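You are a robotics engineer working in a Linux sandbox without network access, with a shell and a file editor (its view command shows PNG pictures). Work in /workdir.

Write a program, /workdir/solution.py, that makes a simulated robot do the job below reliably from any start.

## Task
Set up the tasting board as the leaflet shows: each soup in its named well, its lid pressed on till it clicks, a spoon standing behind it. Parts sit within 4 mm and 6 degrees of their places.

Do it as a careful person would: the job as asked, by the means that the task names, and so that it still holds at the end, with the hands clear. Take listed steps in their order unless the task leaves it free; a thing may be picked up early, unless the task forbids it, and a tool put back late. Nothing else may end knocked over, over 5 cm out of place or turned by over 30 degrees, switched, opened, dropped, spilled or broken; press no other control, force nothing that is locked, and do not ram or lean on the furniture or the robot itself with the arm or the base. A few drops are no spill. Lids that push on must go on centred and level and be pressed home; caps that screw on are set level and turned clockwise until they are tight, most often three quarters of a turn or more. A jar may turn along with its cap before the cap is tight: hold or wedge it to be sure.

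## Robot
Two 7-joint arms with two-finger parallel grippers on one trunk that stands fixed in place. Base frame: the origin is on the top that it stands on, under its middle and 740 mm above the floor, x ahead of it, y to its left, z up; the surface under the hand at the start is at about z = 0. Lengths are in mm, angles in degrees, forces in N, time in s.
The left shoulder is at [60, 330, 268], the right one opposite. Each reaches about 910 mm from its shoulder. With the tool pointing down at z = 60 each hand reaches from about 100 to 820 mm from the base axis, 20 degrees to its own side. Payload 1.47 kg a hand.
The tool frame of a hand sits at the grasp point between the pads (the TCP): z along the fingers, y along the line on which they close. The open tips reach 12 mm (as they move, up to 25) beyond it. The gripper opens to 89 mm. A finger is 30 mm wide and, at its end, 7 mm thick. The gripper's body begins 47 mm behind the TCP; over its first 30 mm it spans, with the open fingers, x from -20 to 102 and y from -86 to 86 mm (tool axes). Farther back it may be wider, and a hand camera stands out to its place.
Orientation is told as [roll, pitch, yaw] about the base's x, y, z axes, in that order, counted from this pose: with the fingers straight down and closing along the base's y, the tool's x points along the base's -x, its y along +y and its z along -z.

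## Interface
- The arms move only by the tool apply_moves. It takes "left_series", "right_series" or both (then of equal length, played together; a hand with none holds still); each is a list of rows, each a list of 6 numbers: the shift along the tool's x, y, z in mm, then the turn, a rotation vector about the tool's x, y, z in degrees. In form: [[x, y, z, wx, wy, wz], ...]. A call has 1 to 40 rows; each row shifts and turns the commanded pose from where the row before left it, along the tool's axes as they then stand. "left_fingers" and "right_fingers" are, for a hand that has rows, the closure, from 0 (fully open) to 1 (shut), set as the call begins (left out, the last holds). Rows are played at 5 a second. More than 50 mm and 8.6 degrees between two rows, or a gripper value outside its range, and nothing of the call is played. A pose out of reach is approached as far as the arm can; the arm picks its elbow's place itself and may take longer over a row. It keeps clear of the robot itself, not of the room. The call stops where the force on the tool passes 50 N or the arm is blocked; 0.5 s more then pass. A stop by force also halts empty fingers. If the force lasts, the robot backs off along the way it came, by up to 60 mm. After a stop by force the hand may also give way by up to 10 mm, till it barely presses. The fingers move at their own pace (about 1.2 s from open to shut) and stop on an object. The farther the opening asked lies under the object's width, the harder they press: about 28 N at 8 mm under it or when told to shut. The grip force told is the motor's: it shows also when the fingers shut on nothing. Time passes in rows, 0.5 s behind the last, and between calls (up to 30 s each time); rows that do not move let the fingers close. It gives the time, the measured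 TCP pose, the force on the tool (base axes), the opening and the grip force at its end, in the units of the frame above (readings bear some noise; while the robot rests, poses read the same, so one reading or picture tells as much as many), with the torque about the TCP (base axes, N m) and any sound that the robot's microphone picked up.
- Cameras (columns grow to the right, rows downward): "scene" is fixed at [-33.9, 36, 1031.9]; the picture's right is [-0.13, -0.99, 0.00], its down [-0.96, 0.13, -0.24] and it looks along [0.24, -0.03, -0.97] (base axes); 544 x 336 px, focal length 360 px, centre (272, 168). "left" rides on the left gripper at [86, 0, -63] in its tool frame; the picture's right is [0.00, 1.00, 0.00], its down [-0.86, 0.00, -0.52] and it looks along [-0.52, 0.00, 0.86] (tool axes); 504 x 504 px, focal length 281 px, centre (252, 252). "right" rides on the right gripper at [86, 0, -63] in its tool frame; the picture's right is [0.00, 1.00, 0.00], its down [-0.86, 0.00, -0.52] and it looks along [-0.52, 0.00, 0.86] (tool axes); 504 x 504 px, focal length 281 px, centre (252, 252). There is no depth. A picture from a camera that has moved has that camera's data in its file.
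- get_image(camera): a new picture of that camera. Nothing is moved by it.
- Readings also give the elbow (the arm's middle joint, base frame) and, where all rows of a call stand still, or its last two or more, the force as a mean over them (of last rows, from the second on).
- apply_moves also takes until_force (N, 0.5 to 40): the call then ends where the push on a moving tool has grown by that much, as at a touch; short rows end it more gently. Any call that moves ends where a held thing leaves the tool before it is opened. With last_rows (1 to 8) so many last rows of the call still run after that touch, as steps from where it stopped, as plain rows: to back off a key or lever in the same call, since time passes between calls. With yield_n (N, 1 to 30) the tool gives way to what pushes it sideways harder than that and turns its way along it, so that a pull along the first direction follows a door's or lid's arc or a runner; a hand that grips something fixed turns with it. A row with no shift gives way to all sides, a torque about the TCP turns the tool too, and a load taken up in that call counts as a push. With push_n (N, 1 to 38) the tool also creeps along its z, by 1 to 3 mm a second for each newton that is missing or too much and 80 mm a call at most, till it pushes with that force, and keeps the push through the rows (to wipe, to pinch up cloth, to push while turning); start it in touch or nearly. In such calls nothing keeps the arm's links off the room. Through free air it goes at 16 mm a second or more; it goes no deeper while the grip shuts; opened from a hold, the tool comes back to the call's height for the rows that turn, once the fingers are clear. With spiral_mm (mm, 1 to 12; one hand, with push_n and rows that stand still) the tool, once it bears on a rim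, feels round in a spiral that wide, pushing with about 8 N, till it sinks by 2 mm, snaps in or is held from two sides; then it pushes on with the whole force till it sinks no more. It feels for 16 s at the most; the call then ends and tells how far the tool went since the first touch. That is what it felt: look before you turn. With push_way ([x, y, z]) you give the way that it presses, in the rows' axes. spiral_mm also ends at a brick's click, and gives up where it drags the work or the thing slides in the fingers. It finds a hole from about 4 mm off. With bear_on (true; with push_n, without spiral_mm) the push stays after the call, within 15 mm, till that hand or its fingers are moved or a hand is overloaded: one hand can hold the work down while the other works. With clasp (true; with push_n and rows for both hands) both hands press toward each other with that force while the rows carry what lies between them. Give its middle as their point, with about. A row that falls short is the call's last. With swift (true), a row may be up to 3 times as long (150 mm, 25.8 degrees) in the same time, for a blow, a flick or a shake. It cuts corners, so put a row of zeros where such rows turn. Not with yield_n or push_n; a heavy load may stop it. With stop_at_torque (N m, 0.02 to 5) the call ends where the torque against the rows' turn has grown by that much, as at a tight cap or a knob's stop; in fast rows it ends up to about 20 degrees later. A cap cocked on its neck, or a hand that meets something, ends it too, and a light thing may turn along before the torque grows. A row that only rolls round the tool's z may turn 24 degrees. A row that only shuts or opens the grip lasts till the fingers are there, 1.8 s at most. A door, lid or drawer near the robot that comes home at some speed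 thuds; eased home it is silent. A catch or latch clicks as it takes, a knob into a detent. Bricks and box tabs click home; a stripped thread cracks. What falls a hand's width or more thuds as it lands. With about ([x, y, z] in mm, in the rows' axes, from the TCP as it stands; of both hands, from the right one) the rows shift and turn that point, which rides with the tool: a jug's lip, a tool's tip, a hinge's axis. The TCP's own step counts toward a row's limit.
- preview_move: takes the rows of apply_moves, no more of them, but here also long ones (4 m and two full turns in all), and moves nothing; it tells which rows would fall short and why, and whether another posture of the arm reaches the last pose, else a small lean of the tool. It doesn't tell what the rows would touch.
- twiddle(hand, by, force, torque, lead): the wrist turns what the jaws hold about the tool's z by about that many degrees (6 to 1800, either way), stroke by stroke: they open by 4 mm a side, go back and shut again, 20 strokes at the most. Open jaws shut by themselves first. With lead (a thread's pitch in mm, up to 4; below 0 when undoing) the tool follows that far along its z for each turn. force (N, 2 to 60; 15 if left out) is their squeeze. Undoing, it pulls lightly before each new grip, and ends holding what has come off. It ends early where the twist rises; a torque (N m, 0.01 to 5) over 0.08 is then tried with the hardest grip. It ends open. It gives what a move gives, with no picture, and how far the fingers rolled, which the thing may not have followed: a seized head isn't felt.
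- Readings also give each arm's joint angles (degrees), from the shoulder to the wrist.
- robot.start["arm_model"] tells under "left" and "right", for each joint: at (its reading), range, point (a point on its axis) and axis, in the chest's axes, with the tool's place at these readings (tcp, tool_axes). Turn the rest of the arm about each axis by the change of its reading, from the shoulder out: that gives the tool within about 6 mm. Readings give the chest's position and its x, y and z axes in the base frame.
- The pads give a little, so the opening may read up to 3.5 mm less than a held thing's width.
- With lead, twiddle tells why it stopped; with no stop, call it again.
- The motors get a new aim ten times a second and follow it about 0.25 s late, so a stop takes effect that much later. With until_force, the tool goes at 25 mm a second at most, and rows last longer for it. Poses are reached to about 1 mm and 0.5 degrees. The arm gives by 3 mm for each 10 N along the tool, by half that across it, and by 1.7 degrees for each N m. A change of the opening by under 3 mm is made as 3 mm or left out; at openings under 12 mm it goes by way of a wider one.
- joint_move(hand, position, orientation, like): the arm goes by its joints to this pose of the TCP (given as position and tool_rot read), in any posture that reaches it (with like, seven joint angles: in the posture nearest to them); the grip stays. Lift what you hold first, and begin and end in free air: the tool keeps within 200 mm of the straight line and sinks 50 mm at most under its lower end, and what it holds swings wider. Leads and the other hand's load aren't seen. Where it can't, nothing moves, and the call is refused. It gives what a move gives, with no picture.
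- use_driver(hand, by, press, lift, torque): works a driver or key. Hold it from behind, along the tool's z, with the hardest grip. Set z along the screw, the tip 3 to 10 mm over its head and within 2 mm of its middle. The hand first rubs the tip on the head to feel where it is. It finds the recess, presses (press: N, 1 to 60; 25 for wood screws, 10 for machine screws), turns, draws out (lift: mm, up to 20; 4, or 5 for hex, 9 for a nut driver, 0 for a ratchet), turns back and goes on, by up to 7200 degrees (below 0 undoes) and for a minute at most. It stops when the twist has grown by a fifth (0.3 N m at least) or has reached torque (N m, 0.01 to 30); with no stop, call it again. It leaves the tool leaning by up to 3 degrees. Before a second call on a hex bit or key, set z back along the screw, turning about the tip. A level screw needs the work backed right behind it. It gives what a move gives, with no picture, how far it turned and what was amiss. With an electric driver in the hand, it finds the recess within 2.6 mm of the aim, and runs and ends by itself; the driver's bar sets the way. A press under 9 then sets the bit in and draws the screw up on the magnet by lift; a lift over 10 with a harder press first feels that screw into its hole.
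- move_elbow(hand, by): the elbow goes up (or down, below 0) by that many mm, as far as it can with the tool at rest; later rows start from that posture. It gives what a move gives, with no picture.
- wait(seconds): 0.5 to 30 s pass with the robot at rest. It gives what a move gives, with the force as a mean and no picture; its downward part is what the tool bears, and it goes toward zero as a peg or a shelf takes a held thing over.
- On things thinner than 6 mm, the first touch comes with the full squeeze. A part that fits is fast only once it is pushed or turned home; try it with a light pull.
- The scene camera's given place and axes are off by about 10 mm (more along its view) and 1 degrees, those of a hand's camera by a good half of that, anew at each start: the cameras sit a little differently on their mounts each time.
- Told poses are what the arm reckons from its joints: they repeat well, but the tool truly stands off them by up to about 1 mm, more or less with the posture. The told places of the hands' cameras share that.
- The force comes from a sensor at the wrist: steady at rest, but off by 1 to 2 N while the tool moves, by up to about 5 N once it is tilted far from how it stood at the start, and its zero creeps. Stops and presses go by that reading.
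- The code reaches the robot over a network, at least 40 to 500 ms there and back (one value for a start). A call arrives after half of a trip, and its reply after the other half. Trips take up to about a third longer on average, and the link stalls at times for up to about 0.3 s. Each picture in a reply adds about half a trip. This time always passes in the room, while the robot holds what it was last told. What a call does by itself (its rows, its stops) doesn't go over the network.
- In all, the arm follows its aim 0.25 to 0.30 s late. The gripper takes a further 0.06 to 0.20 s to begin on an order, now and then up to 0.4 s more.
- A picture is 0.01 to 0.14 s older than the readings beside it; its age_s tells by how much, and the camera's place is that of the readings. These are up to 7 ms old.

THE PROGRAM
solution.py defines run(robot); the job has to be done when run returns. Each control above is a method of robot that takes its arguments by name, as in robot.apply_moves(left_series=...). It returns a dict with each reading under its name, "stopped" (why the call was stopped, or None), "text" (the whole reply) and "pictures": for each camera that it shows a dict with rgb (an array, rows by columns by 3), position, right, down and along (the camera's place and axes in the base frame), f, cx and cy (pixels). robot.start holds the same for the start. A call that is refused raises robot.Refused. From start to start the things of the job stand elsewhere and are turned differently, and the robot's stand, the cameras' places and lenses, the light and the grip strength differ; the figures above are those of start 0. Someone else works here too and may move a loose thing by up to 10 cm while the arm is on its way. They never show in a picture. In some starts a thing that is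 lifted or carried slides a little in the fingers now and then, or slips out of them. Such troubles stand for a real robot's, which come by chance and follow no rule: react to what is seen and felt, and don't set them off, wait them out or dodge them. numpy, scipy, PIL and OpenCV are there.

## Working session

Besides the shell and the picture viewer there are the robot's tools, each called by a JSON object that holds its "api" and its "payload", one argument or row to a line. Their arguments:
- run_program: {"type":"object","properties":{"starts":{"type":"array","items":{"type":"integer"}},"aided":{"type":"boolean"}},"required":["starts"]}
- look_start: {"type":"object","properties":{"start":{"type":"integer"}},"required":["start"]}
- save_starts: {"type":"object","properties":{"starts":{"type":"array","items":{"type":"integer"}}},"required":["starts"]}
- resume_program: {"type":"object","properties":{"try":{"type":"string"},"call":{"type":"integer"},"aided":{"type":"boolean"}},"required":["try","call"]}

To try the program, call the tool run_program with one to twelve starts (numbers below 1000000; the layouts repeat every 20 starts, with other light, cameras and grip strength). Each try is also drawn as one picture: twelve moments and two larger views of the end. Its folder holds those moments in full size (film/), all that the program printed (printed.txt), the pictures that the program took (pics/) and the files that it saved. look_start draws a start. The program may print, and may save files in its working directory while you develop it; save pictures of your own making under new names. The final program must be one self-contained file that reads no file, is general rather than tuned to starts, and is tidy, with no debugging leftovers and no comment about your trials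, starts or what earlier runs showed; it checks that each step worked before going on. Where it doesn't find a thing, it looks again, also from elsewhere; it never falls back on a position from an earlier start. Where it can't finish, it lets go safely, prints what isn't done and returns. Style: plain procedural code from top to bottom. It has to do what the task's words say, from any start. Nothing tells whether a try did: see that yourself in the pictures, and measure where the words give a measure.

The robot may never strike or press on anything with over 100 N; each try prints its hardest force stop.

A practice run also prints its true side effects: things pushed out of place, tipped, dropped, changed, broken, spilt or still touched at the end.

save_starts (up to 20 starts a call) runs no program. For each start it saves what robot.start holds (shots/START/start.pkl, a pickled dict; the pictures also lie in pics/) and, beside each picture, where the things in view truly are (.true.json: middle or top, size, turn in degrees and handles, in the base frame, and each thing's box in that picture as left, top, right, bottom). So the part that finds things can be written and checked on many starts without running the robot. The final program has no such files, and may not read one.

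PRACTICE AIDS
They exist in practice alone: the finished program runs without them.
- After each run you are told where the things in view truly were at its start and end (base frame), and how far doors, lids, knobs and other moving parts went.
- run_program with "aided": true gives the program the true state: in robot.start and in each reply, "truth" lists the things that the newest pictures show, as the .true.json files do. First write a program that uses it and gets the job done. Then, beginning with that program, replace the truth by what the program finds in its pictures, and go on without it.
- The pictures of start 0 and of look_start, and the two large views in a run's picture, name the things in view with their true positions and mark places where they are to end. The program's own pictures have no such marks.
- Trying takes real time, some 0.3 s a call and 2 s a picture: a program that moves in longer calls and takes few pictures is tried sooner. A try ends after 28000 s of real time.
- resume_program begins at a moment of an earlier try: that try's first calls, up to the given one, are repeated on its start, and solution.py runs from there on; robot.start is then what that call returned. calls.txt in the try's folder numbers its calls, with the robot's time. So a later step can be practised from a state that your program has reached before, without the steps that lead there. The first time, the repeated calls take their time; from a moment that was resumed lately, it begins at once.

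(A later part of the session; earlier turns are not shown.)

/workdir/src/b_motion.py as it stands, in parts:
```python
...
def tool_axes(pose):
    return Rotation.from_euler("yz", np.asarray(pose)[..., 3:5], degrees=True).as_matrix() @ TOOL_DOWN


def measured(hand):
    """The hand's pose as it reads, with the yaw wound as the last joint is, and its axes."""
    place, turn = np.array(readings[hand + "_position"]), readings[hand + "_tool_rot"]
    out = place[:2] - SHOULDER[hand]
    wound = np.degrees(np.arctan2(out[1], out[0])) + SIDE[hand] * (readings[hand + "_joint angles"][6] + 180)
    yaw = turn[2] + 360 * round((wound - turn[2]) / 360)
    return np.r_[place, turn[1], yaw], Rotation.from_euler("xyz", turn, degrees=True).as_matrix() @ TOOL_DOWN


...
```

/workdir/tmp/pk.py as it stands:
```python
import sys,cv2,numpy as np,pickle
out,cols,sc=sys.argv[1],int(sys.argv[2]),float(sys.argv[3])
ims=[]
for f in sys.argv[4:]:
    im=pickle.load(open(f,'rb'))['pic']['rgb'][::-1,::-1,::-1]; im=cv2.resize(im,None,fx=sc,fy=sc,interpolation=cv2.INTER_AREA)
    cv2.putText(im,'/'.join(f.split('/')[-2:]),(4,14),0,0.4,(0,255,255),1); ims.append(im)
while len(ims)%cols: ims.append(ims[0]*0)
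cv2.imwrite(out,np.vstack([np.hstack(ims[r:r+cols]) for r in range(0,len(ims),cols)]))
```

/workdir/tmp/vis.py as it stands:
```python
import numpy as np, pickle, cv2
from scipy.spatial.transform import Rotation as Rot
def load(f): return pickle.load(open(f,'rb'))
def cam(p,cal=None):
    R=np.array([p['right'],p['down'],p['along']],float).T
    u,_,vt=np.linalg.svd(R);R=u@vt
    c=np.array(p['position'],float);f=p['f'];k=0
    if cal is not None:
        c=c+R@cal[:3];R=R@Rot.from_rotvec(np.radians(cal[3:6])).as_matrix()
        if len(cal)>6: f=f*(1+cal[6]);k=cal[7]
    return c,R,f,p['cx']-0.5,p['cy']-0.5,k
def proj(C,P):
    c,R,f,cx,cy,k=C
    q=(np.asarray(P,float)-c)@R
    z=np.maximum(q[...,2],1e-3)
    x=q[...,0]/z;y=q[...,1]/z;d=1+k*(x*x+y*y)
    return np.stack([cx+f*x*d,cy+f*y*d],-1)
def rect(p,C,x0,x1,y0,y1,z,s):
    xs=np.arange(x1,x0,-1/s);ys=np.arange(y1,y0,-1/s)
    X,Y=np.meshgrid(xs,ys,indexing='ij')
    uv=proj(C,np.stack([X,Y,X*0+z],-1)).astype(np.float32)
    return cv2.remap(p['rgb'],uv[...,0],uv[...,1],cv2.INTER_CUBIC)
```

View /workdir/tmp/a.png

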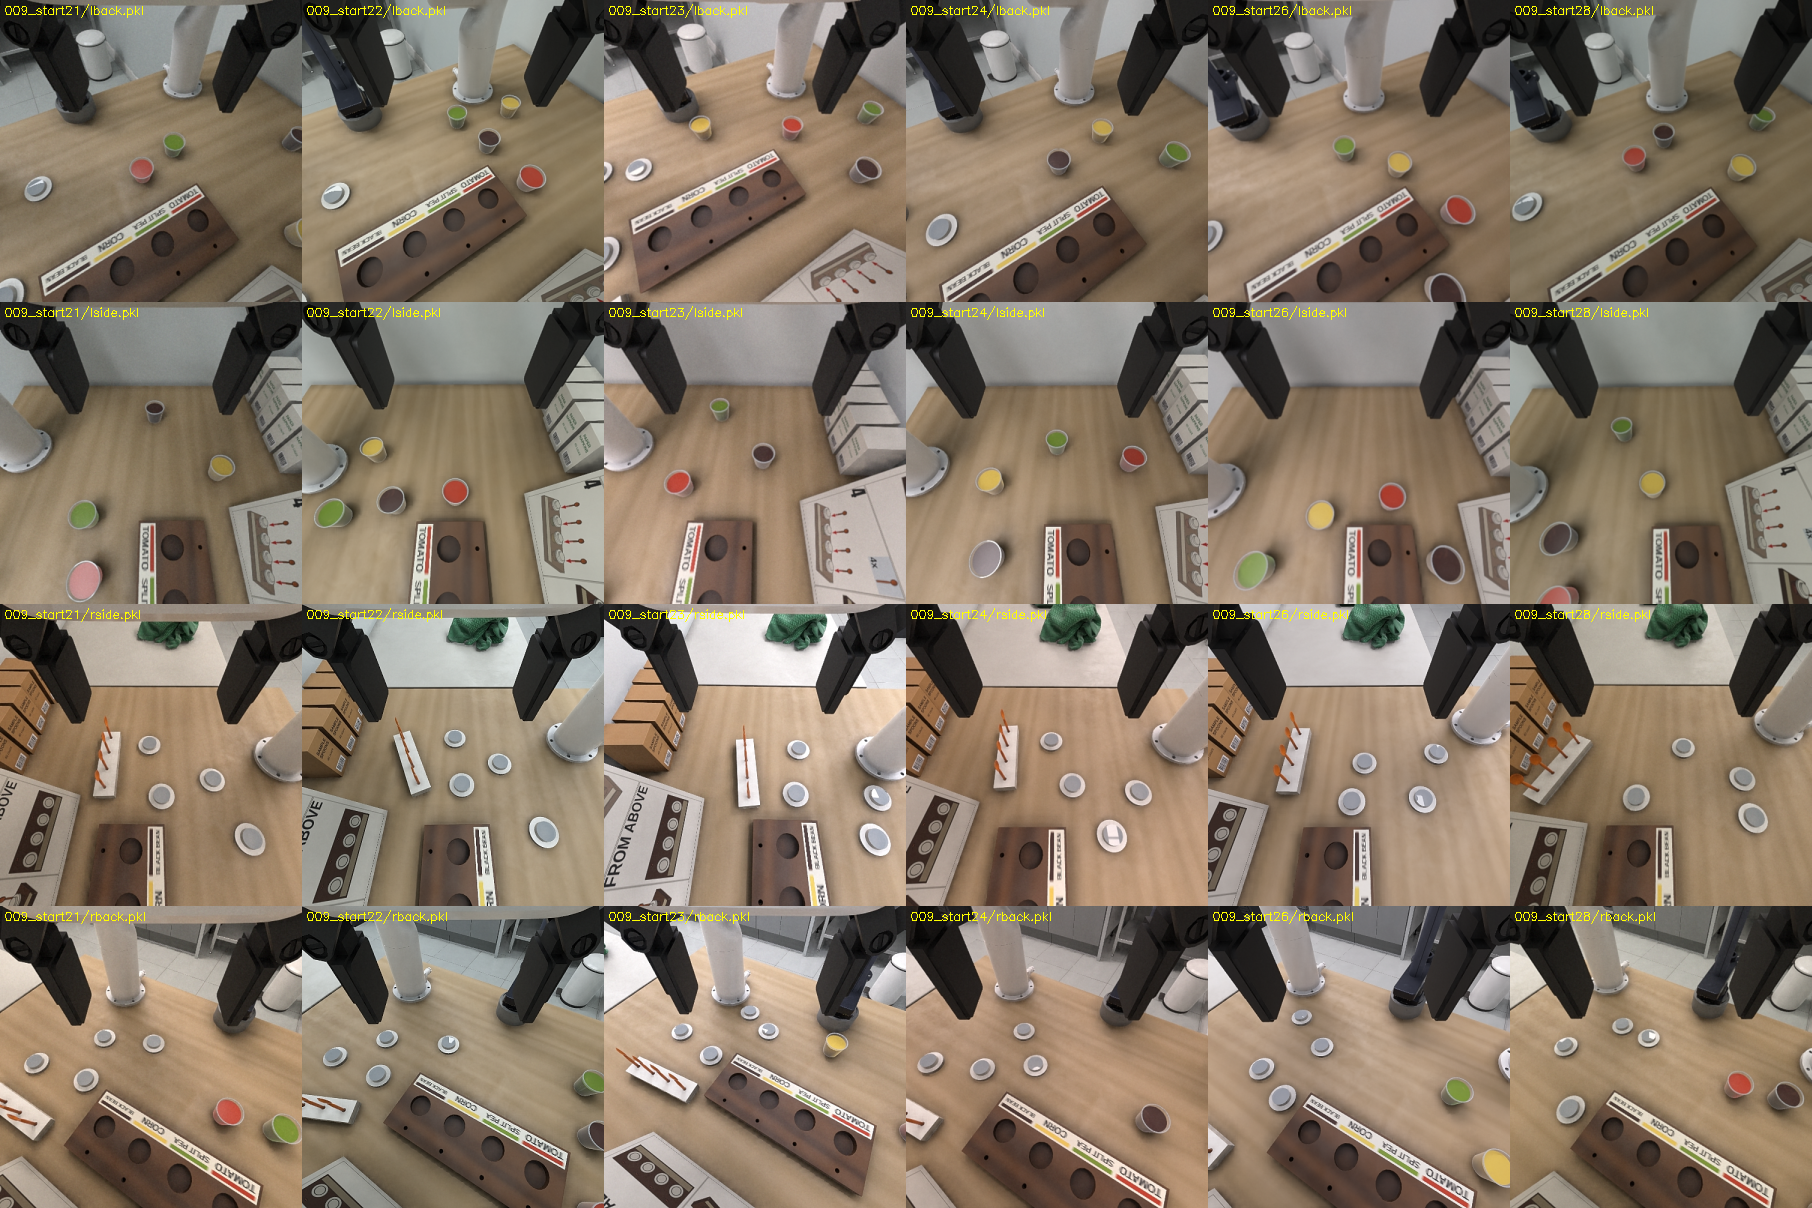

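```bash
cd /workdir && cat > tmp/t3.py <<'EOF'
import sys,glob;sys.path.insert(0,'tmp')
from vis import *
ims=[]
for f in sorted(glob.glob('runs/009_*/*hov*.pkl')):
    d=load(f);h='left' if f.split('/')[-1][0]=='l' else 'right';pos=d['r'][h+'_position']
    if 'spoon' in f or pos[2]>130: continue
    p=d['pic'];z=9 if 'dome' in f else 45
    im=rect(p,cam(p),pos[0]-45,pos[0]+45,pos[1]-45,pos[1]+45,z,2)
    ims.append(im[...,::-1])
print(len(ims))
ims=ims[:60]
while len(ims)%10: ims.append(ims[0]*0)
cv2.imwrite('tmp/a.png',np.vstack([np.hstack(ims[r:r+10]) for r in range(0,len(ims),10)]))
EOF
python3 tmp/t3.py; python3 tmp/pk.py tmp/b.png 4 0.9 runs/006_start1/{cupB,cupE,lidB,lidF,spB,spD,spE,spF}.pkl
```

```text
41Traceback (most recent call last):
  File "/workdir/tmp/t3.py", line 13, in <module>
    cv2.imwrite('tmp/a.png',np.vstack([np.hstack(ims[r:r+10]) for r in range(0,len(ims),10)]))
                                       ~~~~~~~~~^^^^^^^^^^^^^
    return _nx.concatenate(arrs, 1, dtype=dtype, casting=casting)
           ~~~~~~~~~~~~~~~^^^^^^^^^^^^^^^^^^^^^^^^^^^^^^^^^^^^^^^
ValueError: all the input array dimensions except for the concatenation axis must match exactly, but along dimension 0, the array at index 0 has size 180 and the array at index 9 has size 181
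```

View /workdir/tmp/a.png

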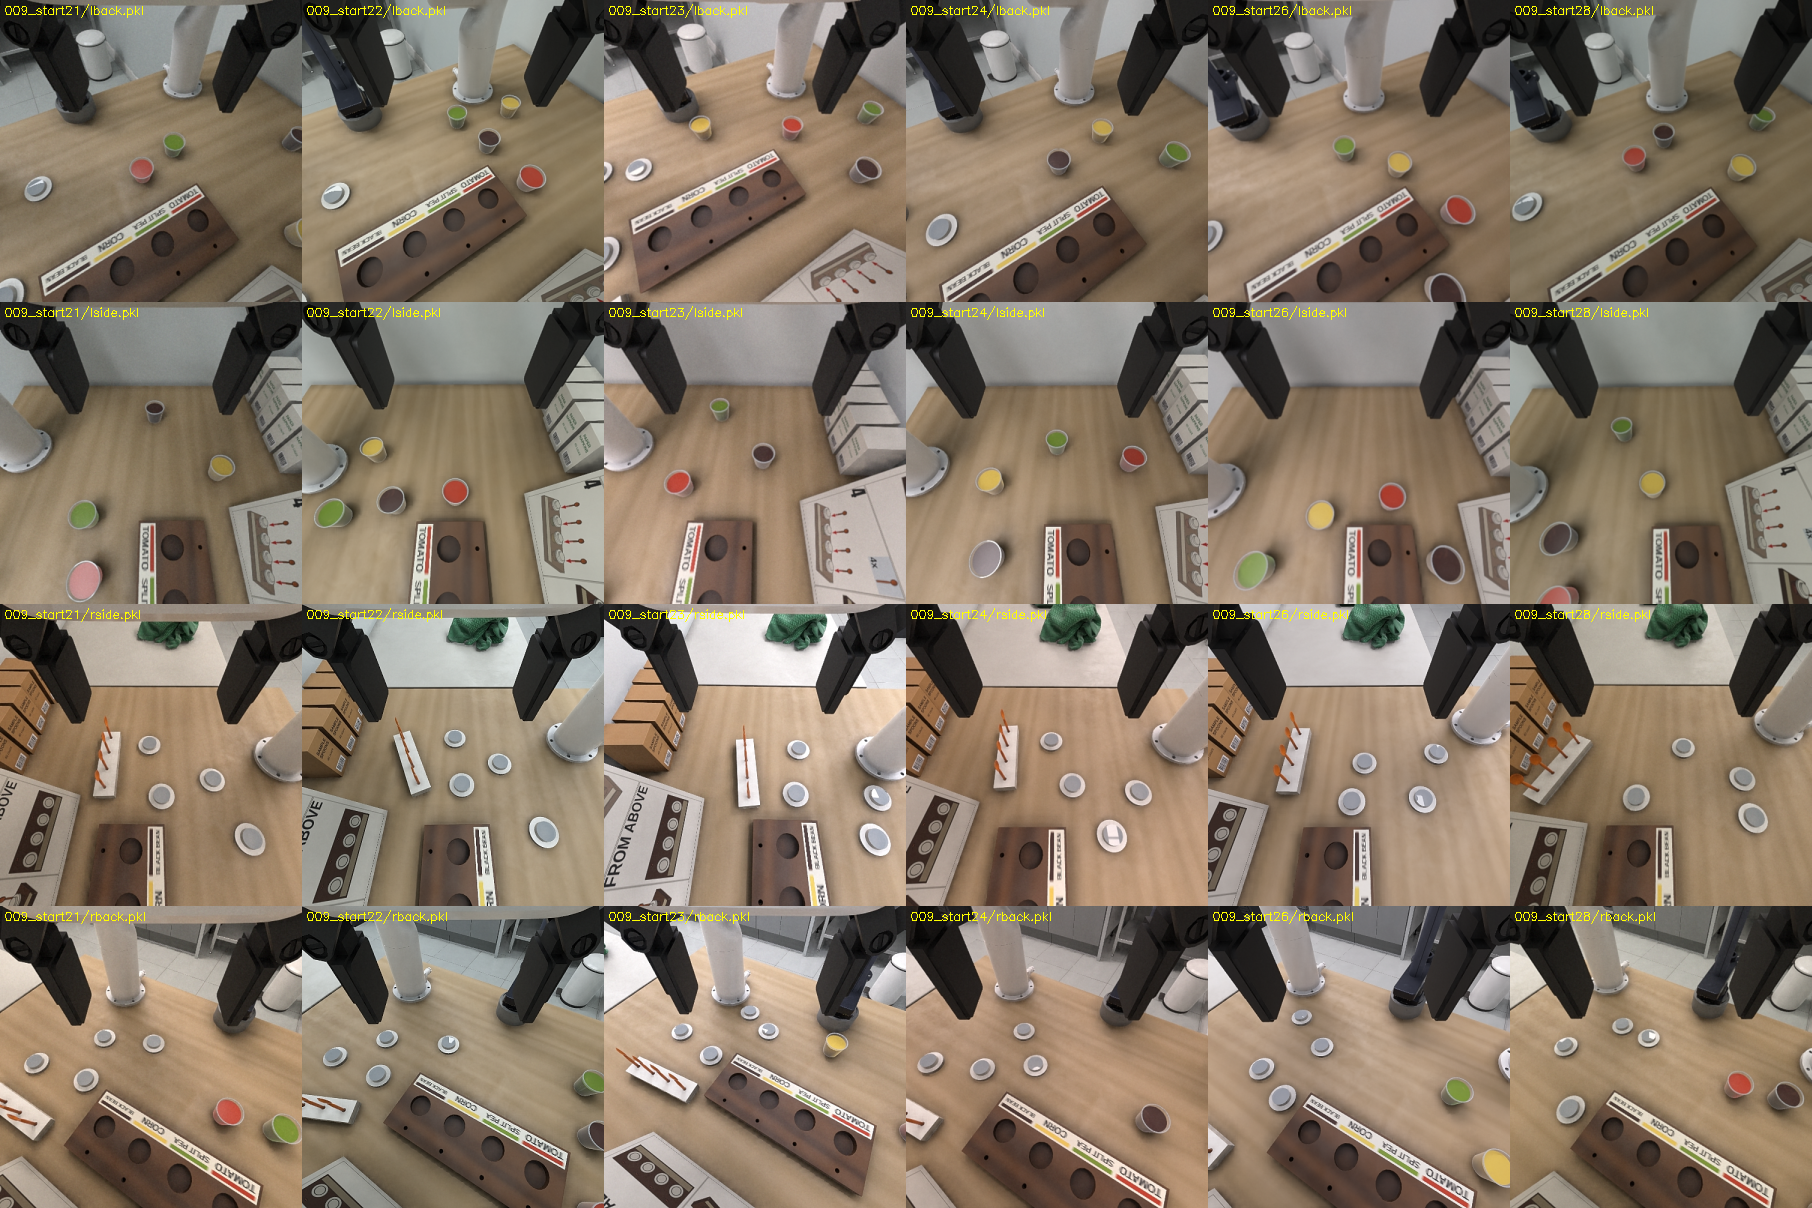

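View /workdir/tmp/b.png

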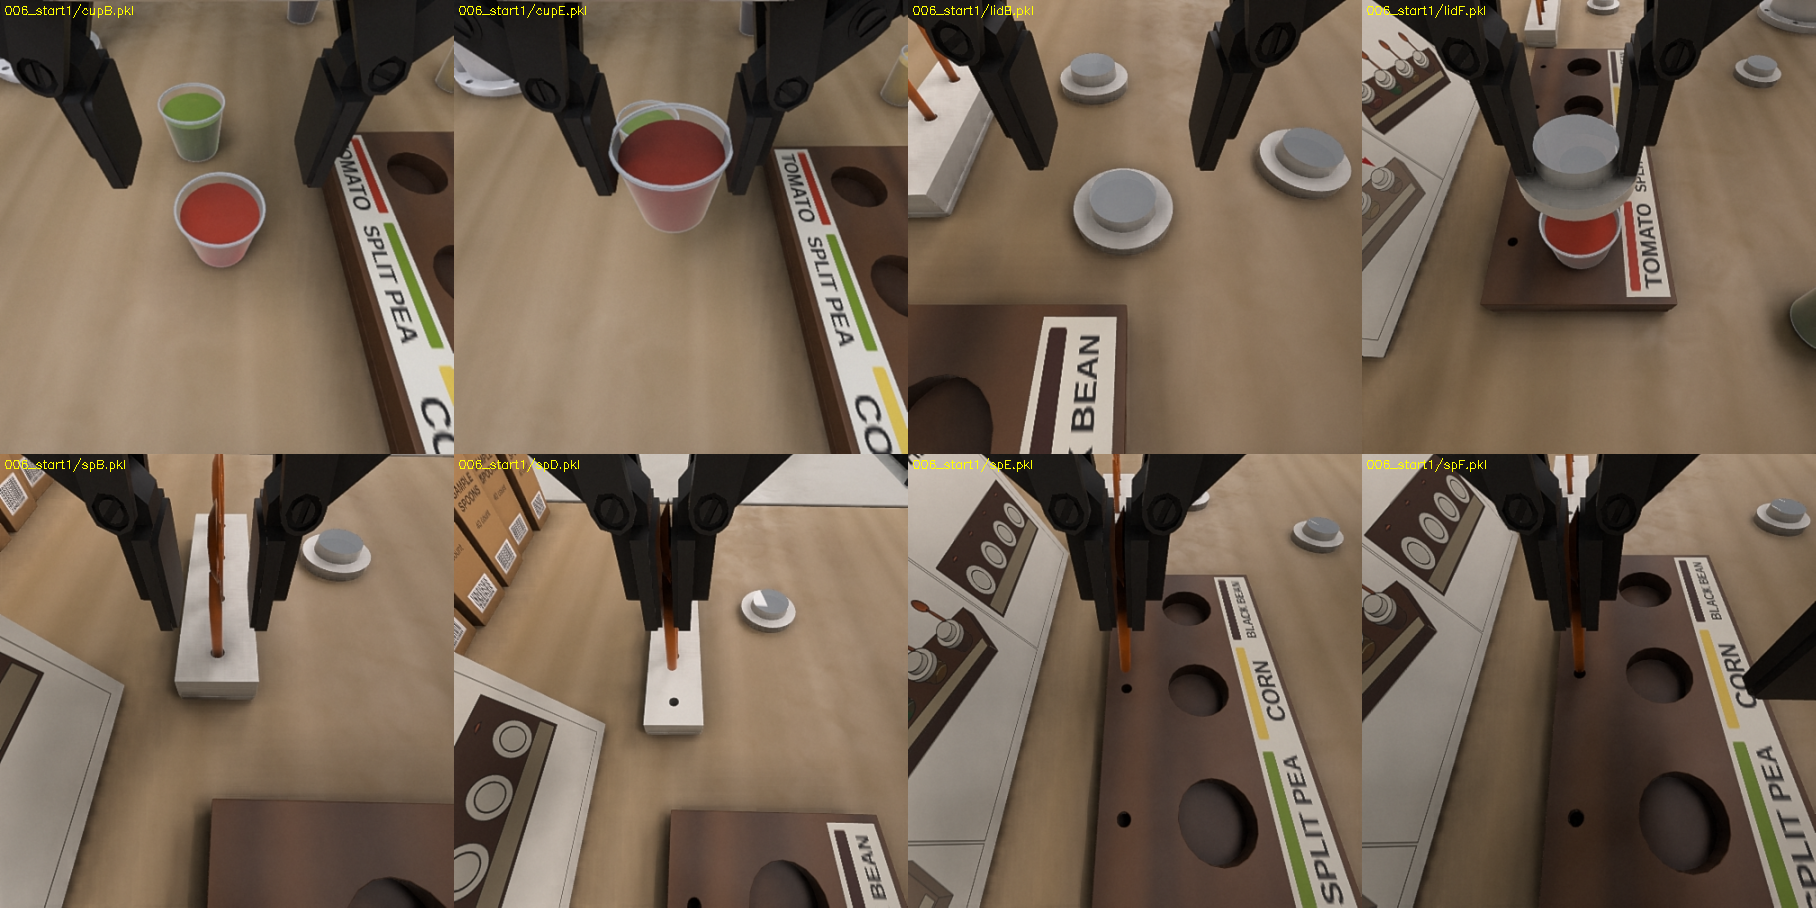

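```bash
cd /workdir && cat > src/a_head.py <<'EOF'
"""Sets up the soup tasting board: cups into their wells, lids pressed on, spoons stood behind.

Lengths are in mm and angles in degrees, in the base frame. A pose is (x, y, z, pitch, yaw).
For a hand, the pitch leans the tool about the line on which its fingers close, and the yaw
counts on past half a turn, so that it also tells how far the wrist is wound.
"""
from itertools import permutations, product

import cv2
import numpy as np
from scipy.ndimage import map_coordinates
from scipy.optimize import least_squares
from scipy.spatial.transform import Rotation

SIDE = {"left": 1, "right": -1}
SHOULDER = {"left": np.array([60.0, 330, 268]), "right": np.array([60.0, -330, 268])}
TOOL_DOWN = np.diag([-1.0, 1.0, -1.0])
FULL_WIDTH = 88.8

# The board, in its own axes: x away from the label strip, y along the row of wells.
WELL_YS = (120, 40, -40, -120)
BOARD_TOP, WELL_FLOOR, HOLE_X = 22.6, 9.0, 50.0
CUP_HEIGHT, FLANGE_HEIGHT, LID_HEIGHT, BLOCK_TOP = 45.0, 9.0, 18.0, 22.0
BLOCK_YS = (66, 22, -22, -66)
SOUP_HUES = {"tomato": 4, "split pea": 88, "corn": 42, "black bean": None}

readings = {}   # the robot's latest readings
aim = {}        # per hand: the commanded pose and the commanded tool axes
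mount = {}      # per hand: how its camera really sits (a shift and a turn in the camera's axes)
white = {}      # per hand: the colour that white has in its camera
world = {}      # what was last seen of the things on the table


def turned(pose):
    return Rotation.from_euler("yz", np.asarray(pose, float)[..., 3:5], degrees=True).as_matrix()


def placed(pose, points):
    """Points given in the axes of a thing at this pose, in the base frame."""
    return np.asarray(points, float) @ turned(pose).T + pose[:3]


def gap(a, b):
    return float(np.hypot(a[0] - b[0], a[1] - b[1]))


EOF
cat > src/c_vision.py <<'EOF'
# ---------------------------------------------------------------- outlines of the things
# An outline is a list of edge points (x, y, z), each with the level direction (dx, dy) in
# which the picture gets brighter there and with the depth of the wall that lies under it.

def circle(radius, count, brighter, x=0, y=0, z=0, wall=0):
    """A round edge; brighter is 1 where the outside is the brighter side, else -1."""
    angles = np.arange(count) * 2 * np.pi / count
    return [(x + radius * c, y + radius * s, z, brighter * c, brighter * s, wall)
            for c, s in zip(np.cos(angles), np.sin(angles))]


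def oblong(x0, x1, half, pitch, z=0, wall=0):
    """The edge of a bright oblong."""
    along, across = np.arange(-half + 5, half - 4, pitch), np.arange(x0 + 4, x1 - 3, pitch / 3)
    return ([(x, y, z, way, 0, wall) for x, way in ((x0, 1), (x1, -1)) for y in along]
            + [(x, way * half, z, 0, -way, wall) for way in (1, -1) for x in across])


STRIP_EDGE = oblong(-58, -30, 160.2, 10, z=0.4)
HOLE_EDGES = [point for y in WELL_YS for point in circle(3.6, 10, 1, x=HOLE_X, y=y)]
WELL_EDGES = [point for y in WELL_YS for point in circle(20.7, 20, 1, y=y)]
OUTLINES = {
    "strip": np.array(STRIP_EDGE),
    "board": np.array(STRIP_EDGE + HOLE_EDGES),
    "bare board": np.array(STRIP_EDGE + HOLE_EDGES + WELL_EDGES),
    "cup": np.array(circle(25.5, 32, -1) + circle(23.7, 32, 1)),
    "lid": np.array(circle(28.5, 48, -1, wall=FLANGE_HEIGHT)),
    "block": np.array(oblong(-22, 22, 85, 8, wall=BLOCK_TOP)),
    "leaflet": np.array([(0, y, 0, 1, 0, 0) for y in range(-200, 201, 20)]
                        + [(8, y, 0, 0, -np.sign(y), 0) for y in (-214, 214) for _ in range(3)], float),
}


def hand_boxes(width):
    """The fingers, their links, the body and the camera as boxes (low, high) in tool axes."""
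    half, tip = width / 2, 25 - 13 * (width / FULL_WIDTH) ** 3
    boxes = []
    for way in (1, -1):
        boxes += [np.sort([[-15, way * half, tip - 40], [15, way * (half + 12), tip]], axis=0),
                  np.sort([[-18, way * (half + 4), -47], [18, way * (half + 36), tip - 36]], axis=0)]
    return np.array(boxes + [[[-40, -half - 42, -260], [40, half + 42, -47]], [[0, -40, -110], [102, 40, -47]]])


# ---------------------------------------------------------------- seeing

def make_view(hand, picture):
    """A picture with its camera, and with a mask of what the fingers leave free."""
    left, _, right = np.linalg.svd(np.array([picture["right"], picture["down"], picture["along"]], float).T)
    view = {"hand": hand, "told place": np.array(picture["position"], float), "told axes": left @ right,
            "f": picture["f"], "centre": np.array([picture["cx"], picture["cy"]]) - 0.5,
            "rgb": picture["rgb"].astype(np.float32)}
    view["blue"] = cv2.GaussianBlur(view["rgb"][..., 2], (0, 0), 0.6)
    view["grey"] = cv2.GaussianBlur(view["rgb"].mean(axis=2), (0, 0), 0.6)
    view["free"] = np.zeros(view["grey"].shape, np.float32)
    view["free"][4:-4, 4:-4] = 1
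    pose, axes = measured(hand)
    for box in hand_boxes(readings[hand + "_gripper_width"])[:4]:
        corners = project(view, np.array(list(product(*box.T))) @ axes.T + pose[:3])
        cv2.fillConvexPoly(view["free"], cv2.convexHull(corners.astype(np.int32)), 0)
    return view


def look(robot, hand):
    return make_view(hand, robot.get_image(camera=hand)["pictures"][hand])


def camera(view, fix=None):
    fix = mount[view["hand"]] if fix is None else fix
    axes = view["told axes"]
    return view["told place"] + axes @ fix[:3], axes @ Rotation.from_rotvec(fix[3:], degrees=True).as_matrix()


def project(view, points, fix=None):
    place, axes = camera(view, fix)
    local = (points - place) @ axes
    return view["centre"] + view["f"] * local[..., :2] / np.maximum(local[..., 2:], 1.0)


def values_at(image, pixels, order=1):
    return map_coordinates(image, [pixels[..., 1], pixels[..., 0]], order=order, prefilter=False)


def search(view, name, around, reach, yaws=(0,), cell=2.0, step=2.0, layer="blue", least=0.5):
    """Poses within reach of a point where the picture fits an outline, the best first."""
    outline = OUTLINES[name]
    margin, size = int((np.hypot(*outline[:, :2].T).max() + step) / cell) + 2, int(reach / cell)
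    ticks = np.arange(-size - margin, size + margin + 1) * cell
    grid = np.stack(np.meshgrid(ticks, ticks, [0], indexing="ij"), axis=-1)[:, :, 0] + around[:3]
    pixels = project(view, grid).astype(np.float32)
    top = np.log(cv2.remap(view[layer], pixels, None, cv2.INTER_LINEAR) + 10)
    top[cv2.remap(view["free"], pixels, None, cv2.INTER_NEAREST) == 0] = np.nan
    scores = np.zeros((len(yaws), 2 * size + 1, 2 * size + 1), np.float32)
    for score, yaw in zip(scores, yaws):
        turn = turned([0, 0, 0, 0, yaw])[:2, :2]
        for point in outline:
            sides = [np.rint(turn @ (point[:2] + way * step * point[3:5]) / cell).astype(int) + margin for way in (1, -1)]
            bright, dark = (top[row:row + 2 * size + 1, column:column + 2 * size + 1] for row, column in sides)
            score += np.nan_to_num(np.clip((bright - dark) / 0.15, -1, 1)) / len(outline)
    best = scores.max(axis=0)
    spread = int(20 / cell) * 2 + 1
    peaks = np.argwhere((best >= least) & (best == cv2.dilate(best, np.ones((spread, spread)))))
    peaks = sorted(map(tuple, peaks), key=lambda peak: -best[peak])[:10]
    return [np.r_[grid[row + margin, column + margin], 0, yaws[scores[:, row, column].argmax()]] for row, column in peaks]


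def match_edges(view, name, pose, reach, layer):
    """For each point of the outline at this pose: the edge nearby in the picture, if any."""
    outline = OUTLINES[name]
    points = outline[:, :3].copy()
    ways = np.c_[outline[:, 3:5], np.zeros(len(outline))]
    facing = ((camera(view)[0] - placed(pose, points)) * (ways @ turned(pose).T)).sum(axis=1) < 0
    points[facing, 2] -= outline[facing, 5]
    pixels, beside, ahead = (project(view, placed(pose, points + shift)) for shift in (0, np.cross(ways, [0, 0, 0.1]), 0.1 * ways))
    normals = (beside - pixels)[:, ::-1] * [1, -1]
    normals *= np.sign((normals * (ahead - pixels)).sum(axis=1, keepdims=True)) / (np.linalg.norm(normals, axis=1, keepdims=True) + 1e-9)
    ticks = np.arange(-reach - 0.75, reach + 0.76, 0.25)
    profiles = values_at(view[layer], pixels[:, None] + ticks[:, None] * normals[:, None], order=3)
    slopes = profiles[:, 4:] - profiles[:, :-4]
    peak = np.clip(slopes.argmax(axis=1), 1, slopes.shape[1] - 2)
    before, at, after = (slopes[np.arange(len(peak)), peak + k] for k in (-1, 0, 1))
    offsets = ticks[2:-2][peak] + 0.125 * np.clip((before - after) / (before - 2 * at + after - 1e-9), -2, 2)
    visible = values_at(view["free"], pixels, order=0) > 0
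    found = visible & (at > 1 + 0.02 * profiles.mean(axis=1)) & (np.abs(offsets) < reach)
    return points[found], (pixels + offsets[:, None] * normals)[found], normals[found], visible.sum()


def misfit(view, match, pose, fix=None):
    points, pixels, normals, _ = match
    return ((project(view, placed(pose, points), fix) - pixels) * normals).sum(axis=1)


def fit(view, name, pose, slack, reaches=(5, 3, 2), layer="blue"):
    """Draws an outline onto the edges in the picture; slack tells how far each part of the
    pose may be off. Returns the pose and the share of the visible outline that bears it out."""
    first, slack = np.array(pose, float), np.array(slack, float)
    change = np.zeros(5)
    for reach in reaches:
        match = match_edges(view, name, first + change * slack, reach, layer)
        if len(match[0]) < 8 or match[3] < 0.3 * len(OUTLINES[name]):
            return first, 0.0

        def errors(trial):
            off = misfit(view, match, first + trial * slack) / (0.2 * reach)
            return np.r_[np.sign(off) * np.sqrt(np.log1p(off ** 2)), trial]

        change = least_squares(errors, change, max_nfev=20, diff_step=None).x
    pose = first + change * slack
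    return pose, (np.abs(misfit(view, match, pose)) < 1.0).sum() / match[3]


def colour_at(view, points):
    pixels = project(view, np.array(points, float))
    pixels = pixels[values_at(view["free"], pixels, order=0) > 0]
    if len(pixels) < 0.5 * len(points):
        return None
    return np.median([values_at(view["rgb"][..., band], pixels) for band in range(3)], axis=1)


def soup_misfits(view, colour):
    """How unlike each soup a colour is. Glare only adds white, so the white part is left out."""
    light = (colour / white[view["hand"]]) ** 2.2
    tint = light - light.min()
    hue = cv2.cvtColor(np.float32([[tint ** (1 / 2.2)]]), cv2.COLOR_RGB2HSV)[0, 0, 0]
    return light, hue, tint.max()


def find_board(view, around, reach):
    """The board's pose, from its white label strip and its holes; None if it isn't in view."""
    around = np.r_[around[:2], BOARD_TOP]
    for pose in search(view, "strip", around, reach, np.arange(-30, 31, 2.0), cell=3, step=4, layer="grey", least=0.3)[:2]:
        pose, share = fit(view, "board", pose, (9, 9, 6, 0, 3), (9, 6, 4, 2), "grey")
        if share > 0.6:
            return pose
    return None


def calibrate(hand, sightings):
    """Works out how the camera sits, from views of the board with the wrist turned several ways."""
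    matches = [(view, match_edges(view, "bare board", pose, 2, "grey")) for view, pose in sightings]

    def errors(values):
        fix, board, shifts = values[:6], np.r_[values[6:8], BOARD_TOP, 0, values[8]], values[9:].reshape(-1, 3)
        offs = [misfit(view, match, board + np.r_[shift, 0, 0], fix) / 0.3 for (view, match), shift in zip(matches, shifts)]
        offs = np.concatenate(offs)
        return np.r_[np.sign(offs) * np.sqrt(2 * np.sqrt(1 + offs ** 2) - 2), fix * [0.2, 0.2, 0.2, 1, 1, 1], 4 * shifts.ravel()]

    first = np.r_[mount[hand], sightings[0][1][[0, 1, 4]], np.zeros(3 * len(matches))]
    values = least_squares(errors, first, max_nfev=40).x
    mount[hand] = values[:6]
    return np.r_[values[6:8], BOARD_TOP, 0, values[8]], values[9:]


EOF
python3 - <<'EOF'
s=open('/workdir/src/b_motion.py').read()
s=s.replace('''    return Rotation.from_euler("yz", np.asarray(pose)[..., 3:5], degrees=True).as_matrix() @ TOOL_DOWN''','''    return turned(pose) @ TOOL_DOWN''').replace("out = place[:2] - SHOULDER[hand]","out = place - SHOULDER[hand]")
open('/workdir/src/b_motion.py','w').write(s)
EOF
cat > tmp/off.py <<'EOF'
import pickle,glob,time,numpy as np,cv2
np.set_printoptions(precision=2,suppress=True,linewidth=170)
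for f in ('a_head','b_motion','c_vision'): exec(compile(open(f'/workdir/src/{f}.py').read(),f,'exec'))
def lv(f):
    d=pickle.load(open(f,'rb'));h='left' if f.split('/')[-1][0]=='l' else 'right'
    readings.update(d['r']);v=make_view(h,d['pic']);v['truth']=d.get('truth');return v
def truth(run):
    T={}
    for f in glob.glob(run+'/*.pkl'):
        for t in pickle.load(open(f,'rb'))['truth'] or []: T[(t['name'],tuple(t['centre']))]=t
    return list(T.values())
RUNS=[r for r in sorted(glob.glob('/workdir/runs/009_*')) if not r.endswith('25')]+['/workdir/runs/008_start15']
def draw(v,items,f=None):
    im=v['rgb'].copy();im[v['free']==0]=im[v['free']==0]*.6+[60,0,60];im=np.ascontiguousarray(im.astype(np.uint8)[...,::-1])
    for name,pose in items:
        for p in project(v,placed(pose,OUTLINES[name][:,:3])): cv2.circle(im,(int(round(p[0])),int(round(p[1]))),1,(0,255,255),-1)
    return im[::-1,::-1]
def sheet(ims,cols,f='/workdir/tmp/a.png',sc=1):
    ims=[cv2.resize(i,None,fx=sc,fy=sc,interpolation=cv2.INTER_AREA) for i in ims]
    while len(ims)%cols: ims.append(ims[0]*0)
    cv2.imwrite(f,np.vstack([np.hstack(ims[r:r+cols]) for r in range(0,len(ims),cols)]))
EOF
cat > tmp/t4.py <<'EOF'
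exec(open('tmp/off.py').read())
CAL={}
for run in RUNS:
    T=truth(run);b=[t for t in T if t['name']=='tasting board'][0]['centre']
    for h in SIDE:
        mount[h]=np.zeros(6);t0=time.time()
        v=lv(f'{run}/{h[0]}wide.pkl');p=find_board(v,[370,50],260);S=[(v,p)]
        for k in range(3):
            v=lv(f'{run}/{h[0]}cal{k}.pkl');S.append((v,find_board(v,p,20)))
        if any(s[1] is None for s in S): print(run,h,'FAIL',[s[1] for s in S]);continue
        B,D=calibrate(h,S)
        B,D=calibrate(h,[(v,fit(v,'bare board',B,(2,2,2,0,1),(3,2),'grey')[0]) for v,_ in S])
        CAL[run,h]=mount[h],B
        print(run[-7:],h[0],B[:2]-b[:2],B[4].round(2),mount[h],np.abs(D).max().round(2),[round(float(fit(v,'bare board',B,(2,2,0,0,1),(3,2),'grey')[1]),2) for v,_ in S],round(time.time()-t0,1))
pickle.dump(CAL,open('tmp/cal.pkl','wb'))
EOF
python3 tmp/t4.py
```

```text
start20 l [-1.03  0.72] 0.12 [-0.78 -3.93 11.43 -0.2   0.35 -0.32] 0.14 [1.0, 1.0, 1.0, 0.99] 0.6
start20 r [-0.06 -0.14] -0.03 [ 1.4  -0.66 -9.75 -0.07  0.11 -0.07] 0.16 [1.0, 1.0, 1.0, 0.99] 0.6
start21 l [-1.1   1.24] 0.45 [-1.23 -1.61 -7.57  0.09  0.39 -0.59] 0.24 [1.0, 1.0, 1.0, 0.99] 0.6
start21 r [-0.31 -0.73] -0.25 [ 1.87  4.16 -6.06  0.54  0.08 -0.03] 0.15 [1.0, 1.0, 1.0, 0.99] 0.6
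start22 l [-2.09 -0.06] -0.2 [ 4.81 -4.06 -1.08 -0.25 -0.13  0.34] 0.34 [1.0, 1.0, 1.0, 0.98] 0.6
start22 r [-0.69  1.96] -2.54 [ 4.35  1.31 -7.58 -0.08 -1.7   2.73] 1.61 [1.0, 1.0, 1.0, 0.43] 0.7
start23 l [-0.32  0.44] 0.1 [-5.07 -0.64 -4.95  0.13  0.11 -0.73] 0.31 [1.0, 1.0, 1.0, 1.0] 0.6
start23 r [-2.39  1.41] -0.06 [  0.47  -5.92 -13.82  -0.01   0.04  -0.71] 0.22 [1.0, 1.0, 1.0, 0.99] 0.6
start24 l [-0.87 -0.43] -0.08 [-4.18  1.81  1.03  0.14  0.15  0.22] 0.12 [1.0, 1.0, 1.0, 0.99] 0.6
start24 r [-0.6   0.51] -0.08 [-3.54  0.64  2.86 -0.38 -0.59 -0.04] 0.1 [1.0, 1.0, 1.0, 0.98] 0.6
start26 l [-2.67 -0.71] -0.32 [-3.37  1.7  -1.37 -0.34  0.23  0.17] 0.16 [1.0, 1.0, 1.0, 1.0] 0.6
start26 r [-0.18  0.49] -0.03 [-2.72  2.49  4.87 -0.04  0.07  0.45] 0.14 [1.0, 1.0, 1.0, 0.99] 0.6
/workdir/runs/009_start27 left FAIL [array([420.7 ,  -7.29,  33.42,   0.  ,   0.76]), None, array([416.56,  -7.38,  33.34,   0.  ,   0.72]), array([418.08,  -9.56,  33.45,   0.  ,   0.73])]
start27 r [-1.95  0.04] 0.13 [-0.48 -5.66 -5.83 -0.19  0.27  0.26] 0.15 [1.0, 1.0, 1.0, 0.99] 0.6
/workdir/runs/009_start28 left FAIL [array([410.48,  86.49,  25.12,   0.  ,   0.75]), None, array([421.05,  87.57,  25.04,   0.  ,   0.66]), array([422.9 ,  97.01,  25.4 ,   0.  ,   0.7 ])]
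start28 r [-0.43  0.88] 0.14 [-0.02  1.78  2.52  0.28  0.09 -0.2 ] 0.18 [1.0, 1.0, 1.0, 0.99] 0.6
start29 l [-1.23 -0.11] 0.22 [-2.19 -0.36 -4.97 -0.04 -0.55 -0.39] 0.24 [1.0, 1.0, 1.0, 0.97] 0.6
/workdir/runs/009_start29 right FAIL [array([418.67,  83.04,  31.58,   0.  ,  -0.  ]), array([416.28,  85.87,  32.54,   0.  ,  -0.2 ]), None, array([415.81,  98.3 ,  30.33,   0.  ,  -0.2 ])]
start15 l [-0.7   0.72] 0.07 [ 0.36  5.91 -2.43 -0.22  0.51 -0.25] 0.52 [0.99, 1.0, 1.0, 0.98] 0.6
start15 r [-1.52  1.67] -0.07 [-1.86  3.55 -2.1   0.12  0.06  0.79] 0.16 [1.0, 0.99, 1.0, 0.99] 0.6
```

```bash
cd /workdir && python3 - <<'EOF'
s=open('src/c_vision.py').read()
a=s.index('def find_board');b=s.index('def calibrate')
s=s[:a]+'''def find_board(view, around, reach, name="board"):
    """The board's pose, from its white label strip and its holes; None if it isn't in view."""
    around, yaws = np.r_[around[:2], BOARD_TOP], np.arange(-30, 31, 2.0)
    rough = "strip" if name == "board" else name
    for pose in search(view, rough, around, reach, yaws, cell=3, step=4, layer="grey", least=0.25)[:2]:
        pose, share = fit(view, name, pose, (9, 9, 8, 0, 3), (12, 8, 5, 3, 2), "grey")
        if share > 0.7:
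            return pose
    return None


'''+s[b:]
s=s.replace("fix * [0.2, 0.2, 0.2, 1, 1, 1]","fix * [0.2, 0.2, 0.12, 2, 2, 2]")
open('src/c_vision.py','w').write(s)
EOF
cat > tmp/t4.py <<'EOF'
exec(open('tmp/off.py').read())
CAL={}
for run in RUNS:
    T=truth(run);b=[t for t in T if t['name']=='tasting board'][0]['centre']
    for h in SIDE:
        mount[h]=np.zeros(6);t0=time.time();S=[];B=[370,50]
        for k in ('wide','cal0','cal1','cal2'):
            v=lv(f'{run}/{h[0]}{k}.pkl');p=find_board(v,B,30 if S else 260,'bare board')
            if p is None: print('FAIL',k);continue
            S.append((v,match_edges(v,'bare board',p,2,'grey')))
            B,D=calibrate(h,S,p)
        CAL[run,h]=mount[h],B
        print(run[-7:],h[0],B[:2]-b[:2],B[4].round(2),mount[h],np.abs(D).max().round(2),[round(float(fit(v,'bare board',B,(2,2,0,0,1),(3,2),'grey')[1]),2) for v,_ in S],round(time.time()-t0,1))
pickle.dump(CAL,open('tmp/cal.pkl','wb'))
EOF
python3 - <<'EOF'
s=open('/workdir/src/c_vision.py').read()
s=s.replace('def calibrate(hand, sightings):','def calibrate(hand, matches, board):').replace('''    matches = [(view, match_edges(view, "bare board", pose, 2, "grey")) for view, pose in sightings]

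''','').replace("sightings[0][1][[0, 1, 4]]","board[[0, 1, 4]]")
open('/workdir/src/c_vision.py','w').write(s)
EOF
python3 tmp/t4.py
```

```text
start20 l [-1.02  0.72] 0.08 [-0.75 -3.92 11.44 -0.2   0.33 -0.29] 0.15 [1.0, 1.0, 1.0, 0.99] 1.1
start20 r [-0.06 -0.14] -0.04 [ 1.41 -0.65 -9.76 -0.07  0.11 -0.06] 0.15 [1.0, 1.0, 1.0, 0.99] 1.1
start21 l [-1.11  1.21] 0.39 [-1.14 -1.61 -7.57  0.09  0.36 -0.54] 0.21 [1.0, 1.0, 1.0, 0.99] 1.1
start21 r [-0.31 -0.74] -0.26 [ 1.9   4.15 -6.06  0.54  0.08 -0.02] 0.15 [1.0, 1.0, 1.0, 0.99] 1.1
start22 l [-2.11 -0.04] -0.13 [ 4.74 -4.07 -1.09 -0.25 -0.1   0.29] 0.34 [1.0, 1.0, 1.0, 0.98] 1.1
start22 r [-0.57  0.73] 0.27 [-0.99  1.64 -7.36 -0.06 -0.29  0.31] 0.14 [1.0, 1.0, 1.0, 1.0] 1.1
start23 l [-0.31  0.44] 0.05 [-5.01 -0.64 -4.94  0.13  0.08 -0.68] 0.32 [1.0, 1.0, 1.0, 1.0] 1.2
start23 r [-2.44  1.39] -0.13 [  0.54  -5.92 -13.82  -0.01   0.    -0.64] 0.23 [1.0, 1.0, 1.0, 0.99] 1.2
start24 l [-0.87 -0.42] -0.07 [-4.19  1.81  1.03  0.14  0.16  0.21] 0.13 [1.0, 1.0, 1.0, 0.99] 1.1
start24 r [-0.6   0.53] -0.04 [-3.59  0.65  2.86 -0.38 -0.57 -0.08] 0.09 [1.0, 1.0, 1.0, 0.98] 1.2
start26 l [-2.67 -0.71] -0.32 [-3.37  1.71 -1.37 -0.33  0.23  0.16] 0.16 [1.0, 1.0, 1.0, 1.0] 1.2
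start26 r [-0.18  0.51] 0.0 [-2.76  2.49  4.87 -0.04  0.09  0.42] 0.13 [1.0, 1.0, 1.0, 0.99] 1.1
start27 l [-0.68 -0.64] -0.06 [-1.29 -3.63  8.15  0.48 -0.15  0.75] 0.16 [1.0, 1.0, 1.0, 0.99] 1.1
start27 r [-1.94  0.05] 0.14 [-0.49 -5.67 -5.84 -0.19  0.28  0.25] 0.15 [1.0, 1.0, 1.0, 0.99] 1.1
start28 l [-1.88  0.05] 0.13 [ 3.62  1.67  4.27 -0.39  0.11  0.65] 0.16 [1.0, 1.0, 1.0, 0.99] 1.2
start28 r [-0.44  0.87] 0.12 [-0.    1.78  2.51  0.28  0.08 -0.18] 0.18 [1.0, 1.0, 1.0, 0.99] 1.2
start29 l [-1.23 -0.12] 0.21 [-2.19 -0.37 -4.97 -0.04 -0.55 -0.38] 0.25 [1.0, 1.0, 1.0, 0.97] 1.1
start29 r [-1.66  0.08] -0.2 [ 4.14 -3.57  7.75  0.36  0.61  0.23] 0.34 [1.0, 1.0, 1.0, 0.99] 1.1
start15 l [-0.7   0.72] 0.05 [ 0.39  5.93 -2.43 -0.22  0.5  -0.23] 0.51 [0.99, 1.0, 1.0, 0.98] 1.1
start15 r [-1.48  1.7 ] -0.0 [-1.91  3.54 -2.11  0.12  0.09  0.74] 0.16 [1.0, 0.99, 1.0, 0.99] 1.1
```

```bash
cd /workdir && cat > tmp/t5.py <<'EOF'
exec(open('tmp/off.py').read())
CAL=pickle.load(open('tmp/cal.pkl','rb'))
import collections,sys
for kind,key,z,cell,step,least in (('cup','soup',45,1.0,1.0,0.4),('lid','lid',9,2,5,0.5),('block','spoon block',22,2,6,0.5)):
  good=[];bad=[];missed=[];t0=time.time();n=0
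  for run in RUNS:
    T=truth(run);C=np.array([t['centre'] for t in T if key in t['name']]);seen=np.zeros(len(C),int)
    for h in SIDE:
        mount[h],B=CAL[run,h]
        for k in ('wide','back','side','home'):
            v=lv(f'{run}/{h[0]}{k}.pkl');n+=1
            for p in search(v,kind,np.array([370,B[1]+SIDE[h]*220,z]),320,cell=cell,step=step,least=least,yaws=np.arange(-90,90,6.) if kind=='block' else (0,)):
                q,s=fit(v,kind,p,(4,4,0,0,3*(kind=='block')))
                d=np.linalg.norm(C[:,:2]-q[:2],axis=1)
                if d.min()<8: good.append((s,d.min()));seen[d.argmin()]+=s>0.7
                else: bad.append((round(s,2),run[-2:],h[0]+k,q[:2].round().tolist(),round(d.min())))
    missed+=[(run[-2:],c.tolist(),s) for c,s in zip(C,seen) if s<2]
  g=np.array(good)
  print(kind,len(g),'share pct',np.percentile(g[:,0],[0,5,25,50]),'err',np.percentile(g[:,1],[50,90,100]),'t',(time.time()-t0)/n)
  print(' bad',len(bad),[tuple(map(lambda x: float(x) if isinstance(x,np.floating) else x,b)) for b in sorted(bad,reverse=True)[:12]]);print(' missed',missed)
EOF
python3 tmp/t5.py
```

```text
cup 126 share pct [0.52 0.55 0.62 0.77] err [1.08 1.88 3.91] t 0.10622803270816802
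 bad 0 []
 missed [('20', [230.0, 331.0, 23.0], np.int64(1)), ('20', [131.0, 73.0, 23.0], np.int64(0)), ('20', [147.0, 239.0, 23.0], np.int64(1)), ('21', [389.0, 441.0, 23.0], np.int64(0)), ('22', [150.0, 219.0, 23.0], np.int64(1)), ('23', [287.0, 447.0, 23.0], np.int64(0)), ('23', [116.0, 27.0, 23.0], np.int64(1)), ('23', [403.0, 298.0, 23.0], np.int64(0)), ('24', [381.0, 390.0, 23.0], np.int64(1)), ('26', [446.0, 307.0, 23.0], np.int64(0)), ('27', [202.0, -18.0, 23.0], np.int64(1)), ('28', [279.0, 486.0, 23.0], np.int64(0)), ('15', [176.0, -48.0, 23.0], np.int64(1))]
lid 363 share pct [0.48 0.52 0.54 0.56] err [1.89 3.44 5.81] t 0.13144016563892363
 bad 278 [(1.0, '28', 'lhome', [349.0, 343.0], 460), (1.0, '27', 'lhome', [353.0, 257.0], 435), (1.0, '15', 'lhome', [377.0, 271.0], 552), (0.98, '21', 'lhome', [545.0, 269.0], 535), (0.92, '23', 'lback', [82.0, 29.0], 183), (0.9, '28', 'lside', [354.0, 350.0], 468), (0.88, '26', 'lhome', [295.0, 273.0], 405), (0.85, '21', 'lback', [382.0, 497.0], 674), (0.79, '22', 'lback', [164.0, 400.0], 511), (0.76, '21', 'lside', [263.0, 62.0], 223), (0.75, '24', 'lside', [252.0, 153.0], 263), (0.73, '29', 'lback', [192.0, 363.0], 438)]
 missed [('20', [164.0, -241.0, 9.0], np.int64(0)), ('20', [213.0, -355.0, 9.0], np.int64(0)), ('20', [263.0, -228.0, 9.0], np.int64(0)), ('20', [299.0, -376.0, 9.0], np.int64(0)), ('21', [191.0, -149.0, 9.0], np.int64(0)), ('21', [242.0, -271.0, 9.0], np.int64(0)), ('21', [359.0, -233.0, 9.0], np.int64(0)), ('21', [387.0, -367.0, 9.0], np.int64(0)), ('22', [197.0, -110.0, 9.0], np.int64(0)), ('22', [262.0, -264.0, 9.0], np.int64(0)), ('22', [356.0, -210.0, 9.0], np.int64(0)), ('22', [370.0, -341.0, 9.0], np.int64(0)), ('23', [144.0, -143.0, 9.0], np.int64(0)), ('23', [109.0, -225.0, 9.0], np.int64(0)),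 ('23', [289.0, -231.0, 9.0], np.int64(1)), ('23', [269.0, -349.0, 9.0], np.int64(0)), ('24', [268.0, -110.0, 9.0], np.int64(0)), ('24', [195.0, -195.0, 9.0], np.int64(0)), ('24', [338.0, -212.0, 9.0], np.int64(0)), ('26', [244.0, -129.0, 9.0], np.int64(0)), ('26', [188.0, -242.0, 9.0], np.int64(0)), ('26', [393.0, -125.0, 9.0], np.int64(0)), ('26', [365.0, -217.0, 9.0], np.int64(0)), ('27', [277.0, -171.0, 9.0], np.int64(0)), ('27', [284.0, -275.0, 9.0], np.int64(0)), ('27', [401.0, -270.0, 9.0], np.int64(0)), ('27', [369.0, -377.0, 9.0], np.int64(0)), ('28', [195.0, -90.0, 9.0], np.int64(0)), ('28', [196.0, -174.0, 9.0], np.int64(0)), ('28', [432.0, -131.0, 9.0], np.int64(0)), ('29', [233.0, -73.0, 9.0], np.int64(0)), ('29', [269.0, -194.0, 9.0], np.int64(0)), ('29', [378.0, -144.0, 9.0], np.int64(0)), ('15', [184.0, -271.0, 9.0], np.int64(0)), ('15', [270.0, -270.0, 9.0], np.int64(0)), ('15', [353.0, -302.0, 9.0], np.int64(0)), ('15', [315.0, -429.0, 9.0], np.int64(0))]
block 60 share pct [0.55 0.68 0.8  0.92] err [1.74 4.98 7.67] t 0.5847449660301208
 bad 624 [(0.8, '20', 'rside', [397.0, -342.0], 8), (0.77, '20', 'lhome', [564.0, 199.0], 559), (0.69, '27', 'rhome', [647.0, -211.0], 151), (0.68, '23', 'lhome', [569.0, 183.0], 496), (0.67, '23', 'rhome', [575.0, -193.0], 198), (0.66, '22', 'rwide', [475.0, -258.0], 12), (0.65, '21', 'rhome', [626.0, -215.0], 172), (0.63, '27', 'rwide', [509.0, -264.0], 12), (0.62, '27', 'rback', [508.0, -266.0], 11), (0.61, '15', 'rback', [456.0, -386.0], 10), (0.6, '21', 'rhome', [484.0, -248.0], 65), (0.58, '20', 'rside', [468.0, -110.0], 235)]
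 missed [('27', [510.0, -276.0, 11.0], np.int64(1))]
```

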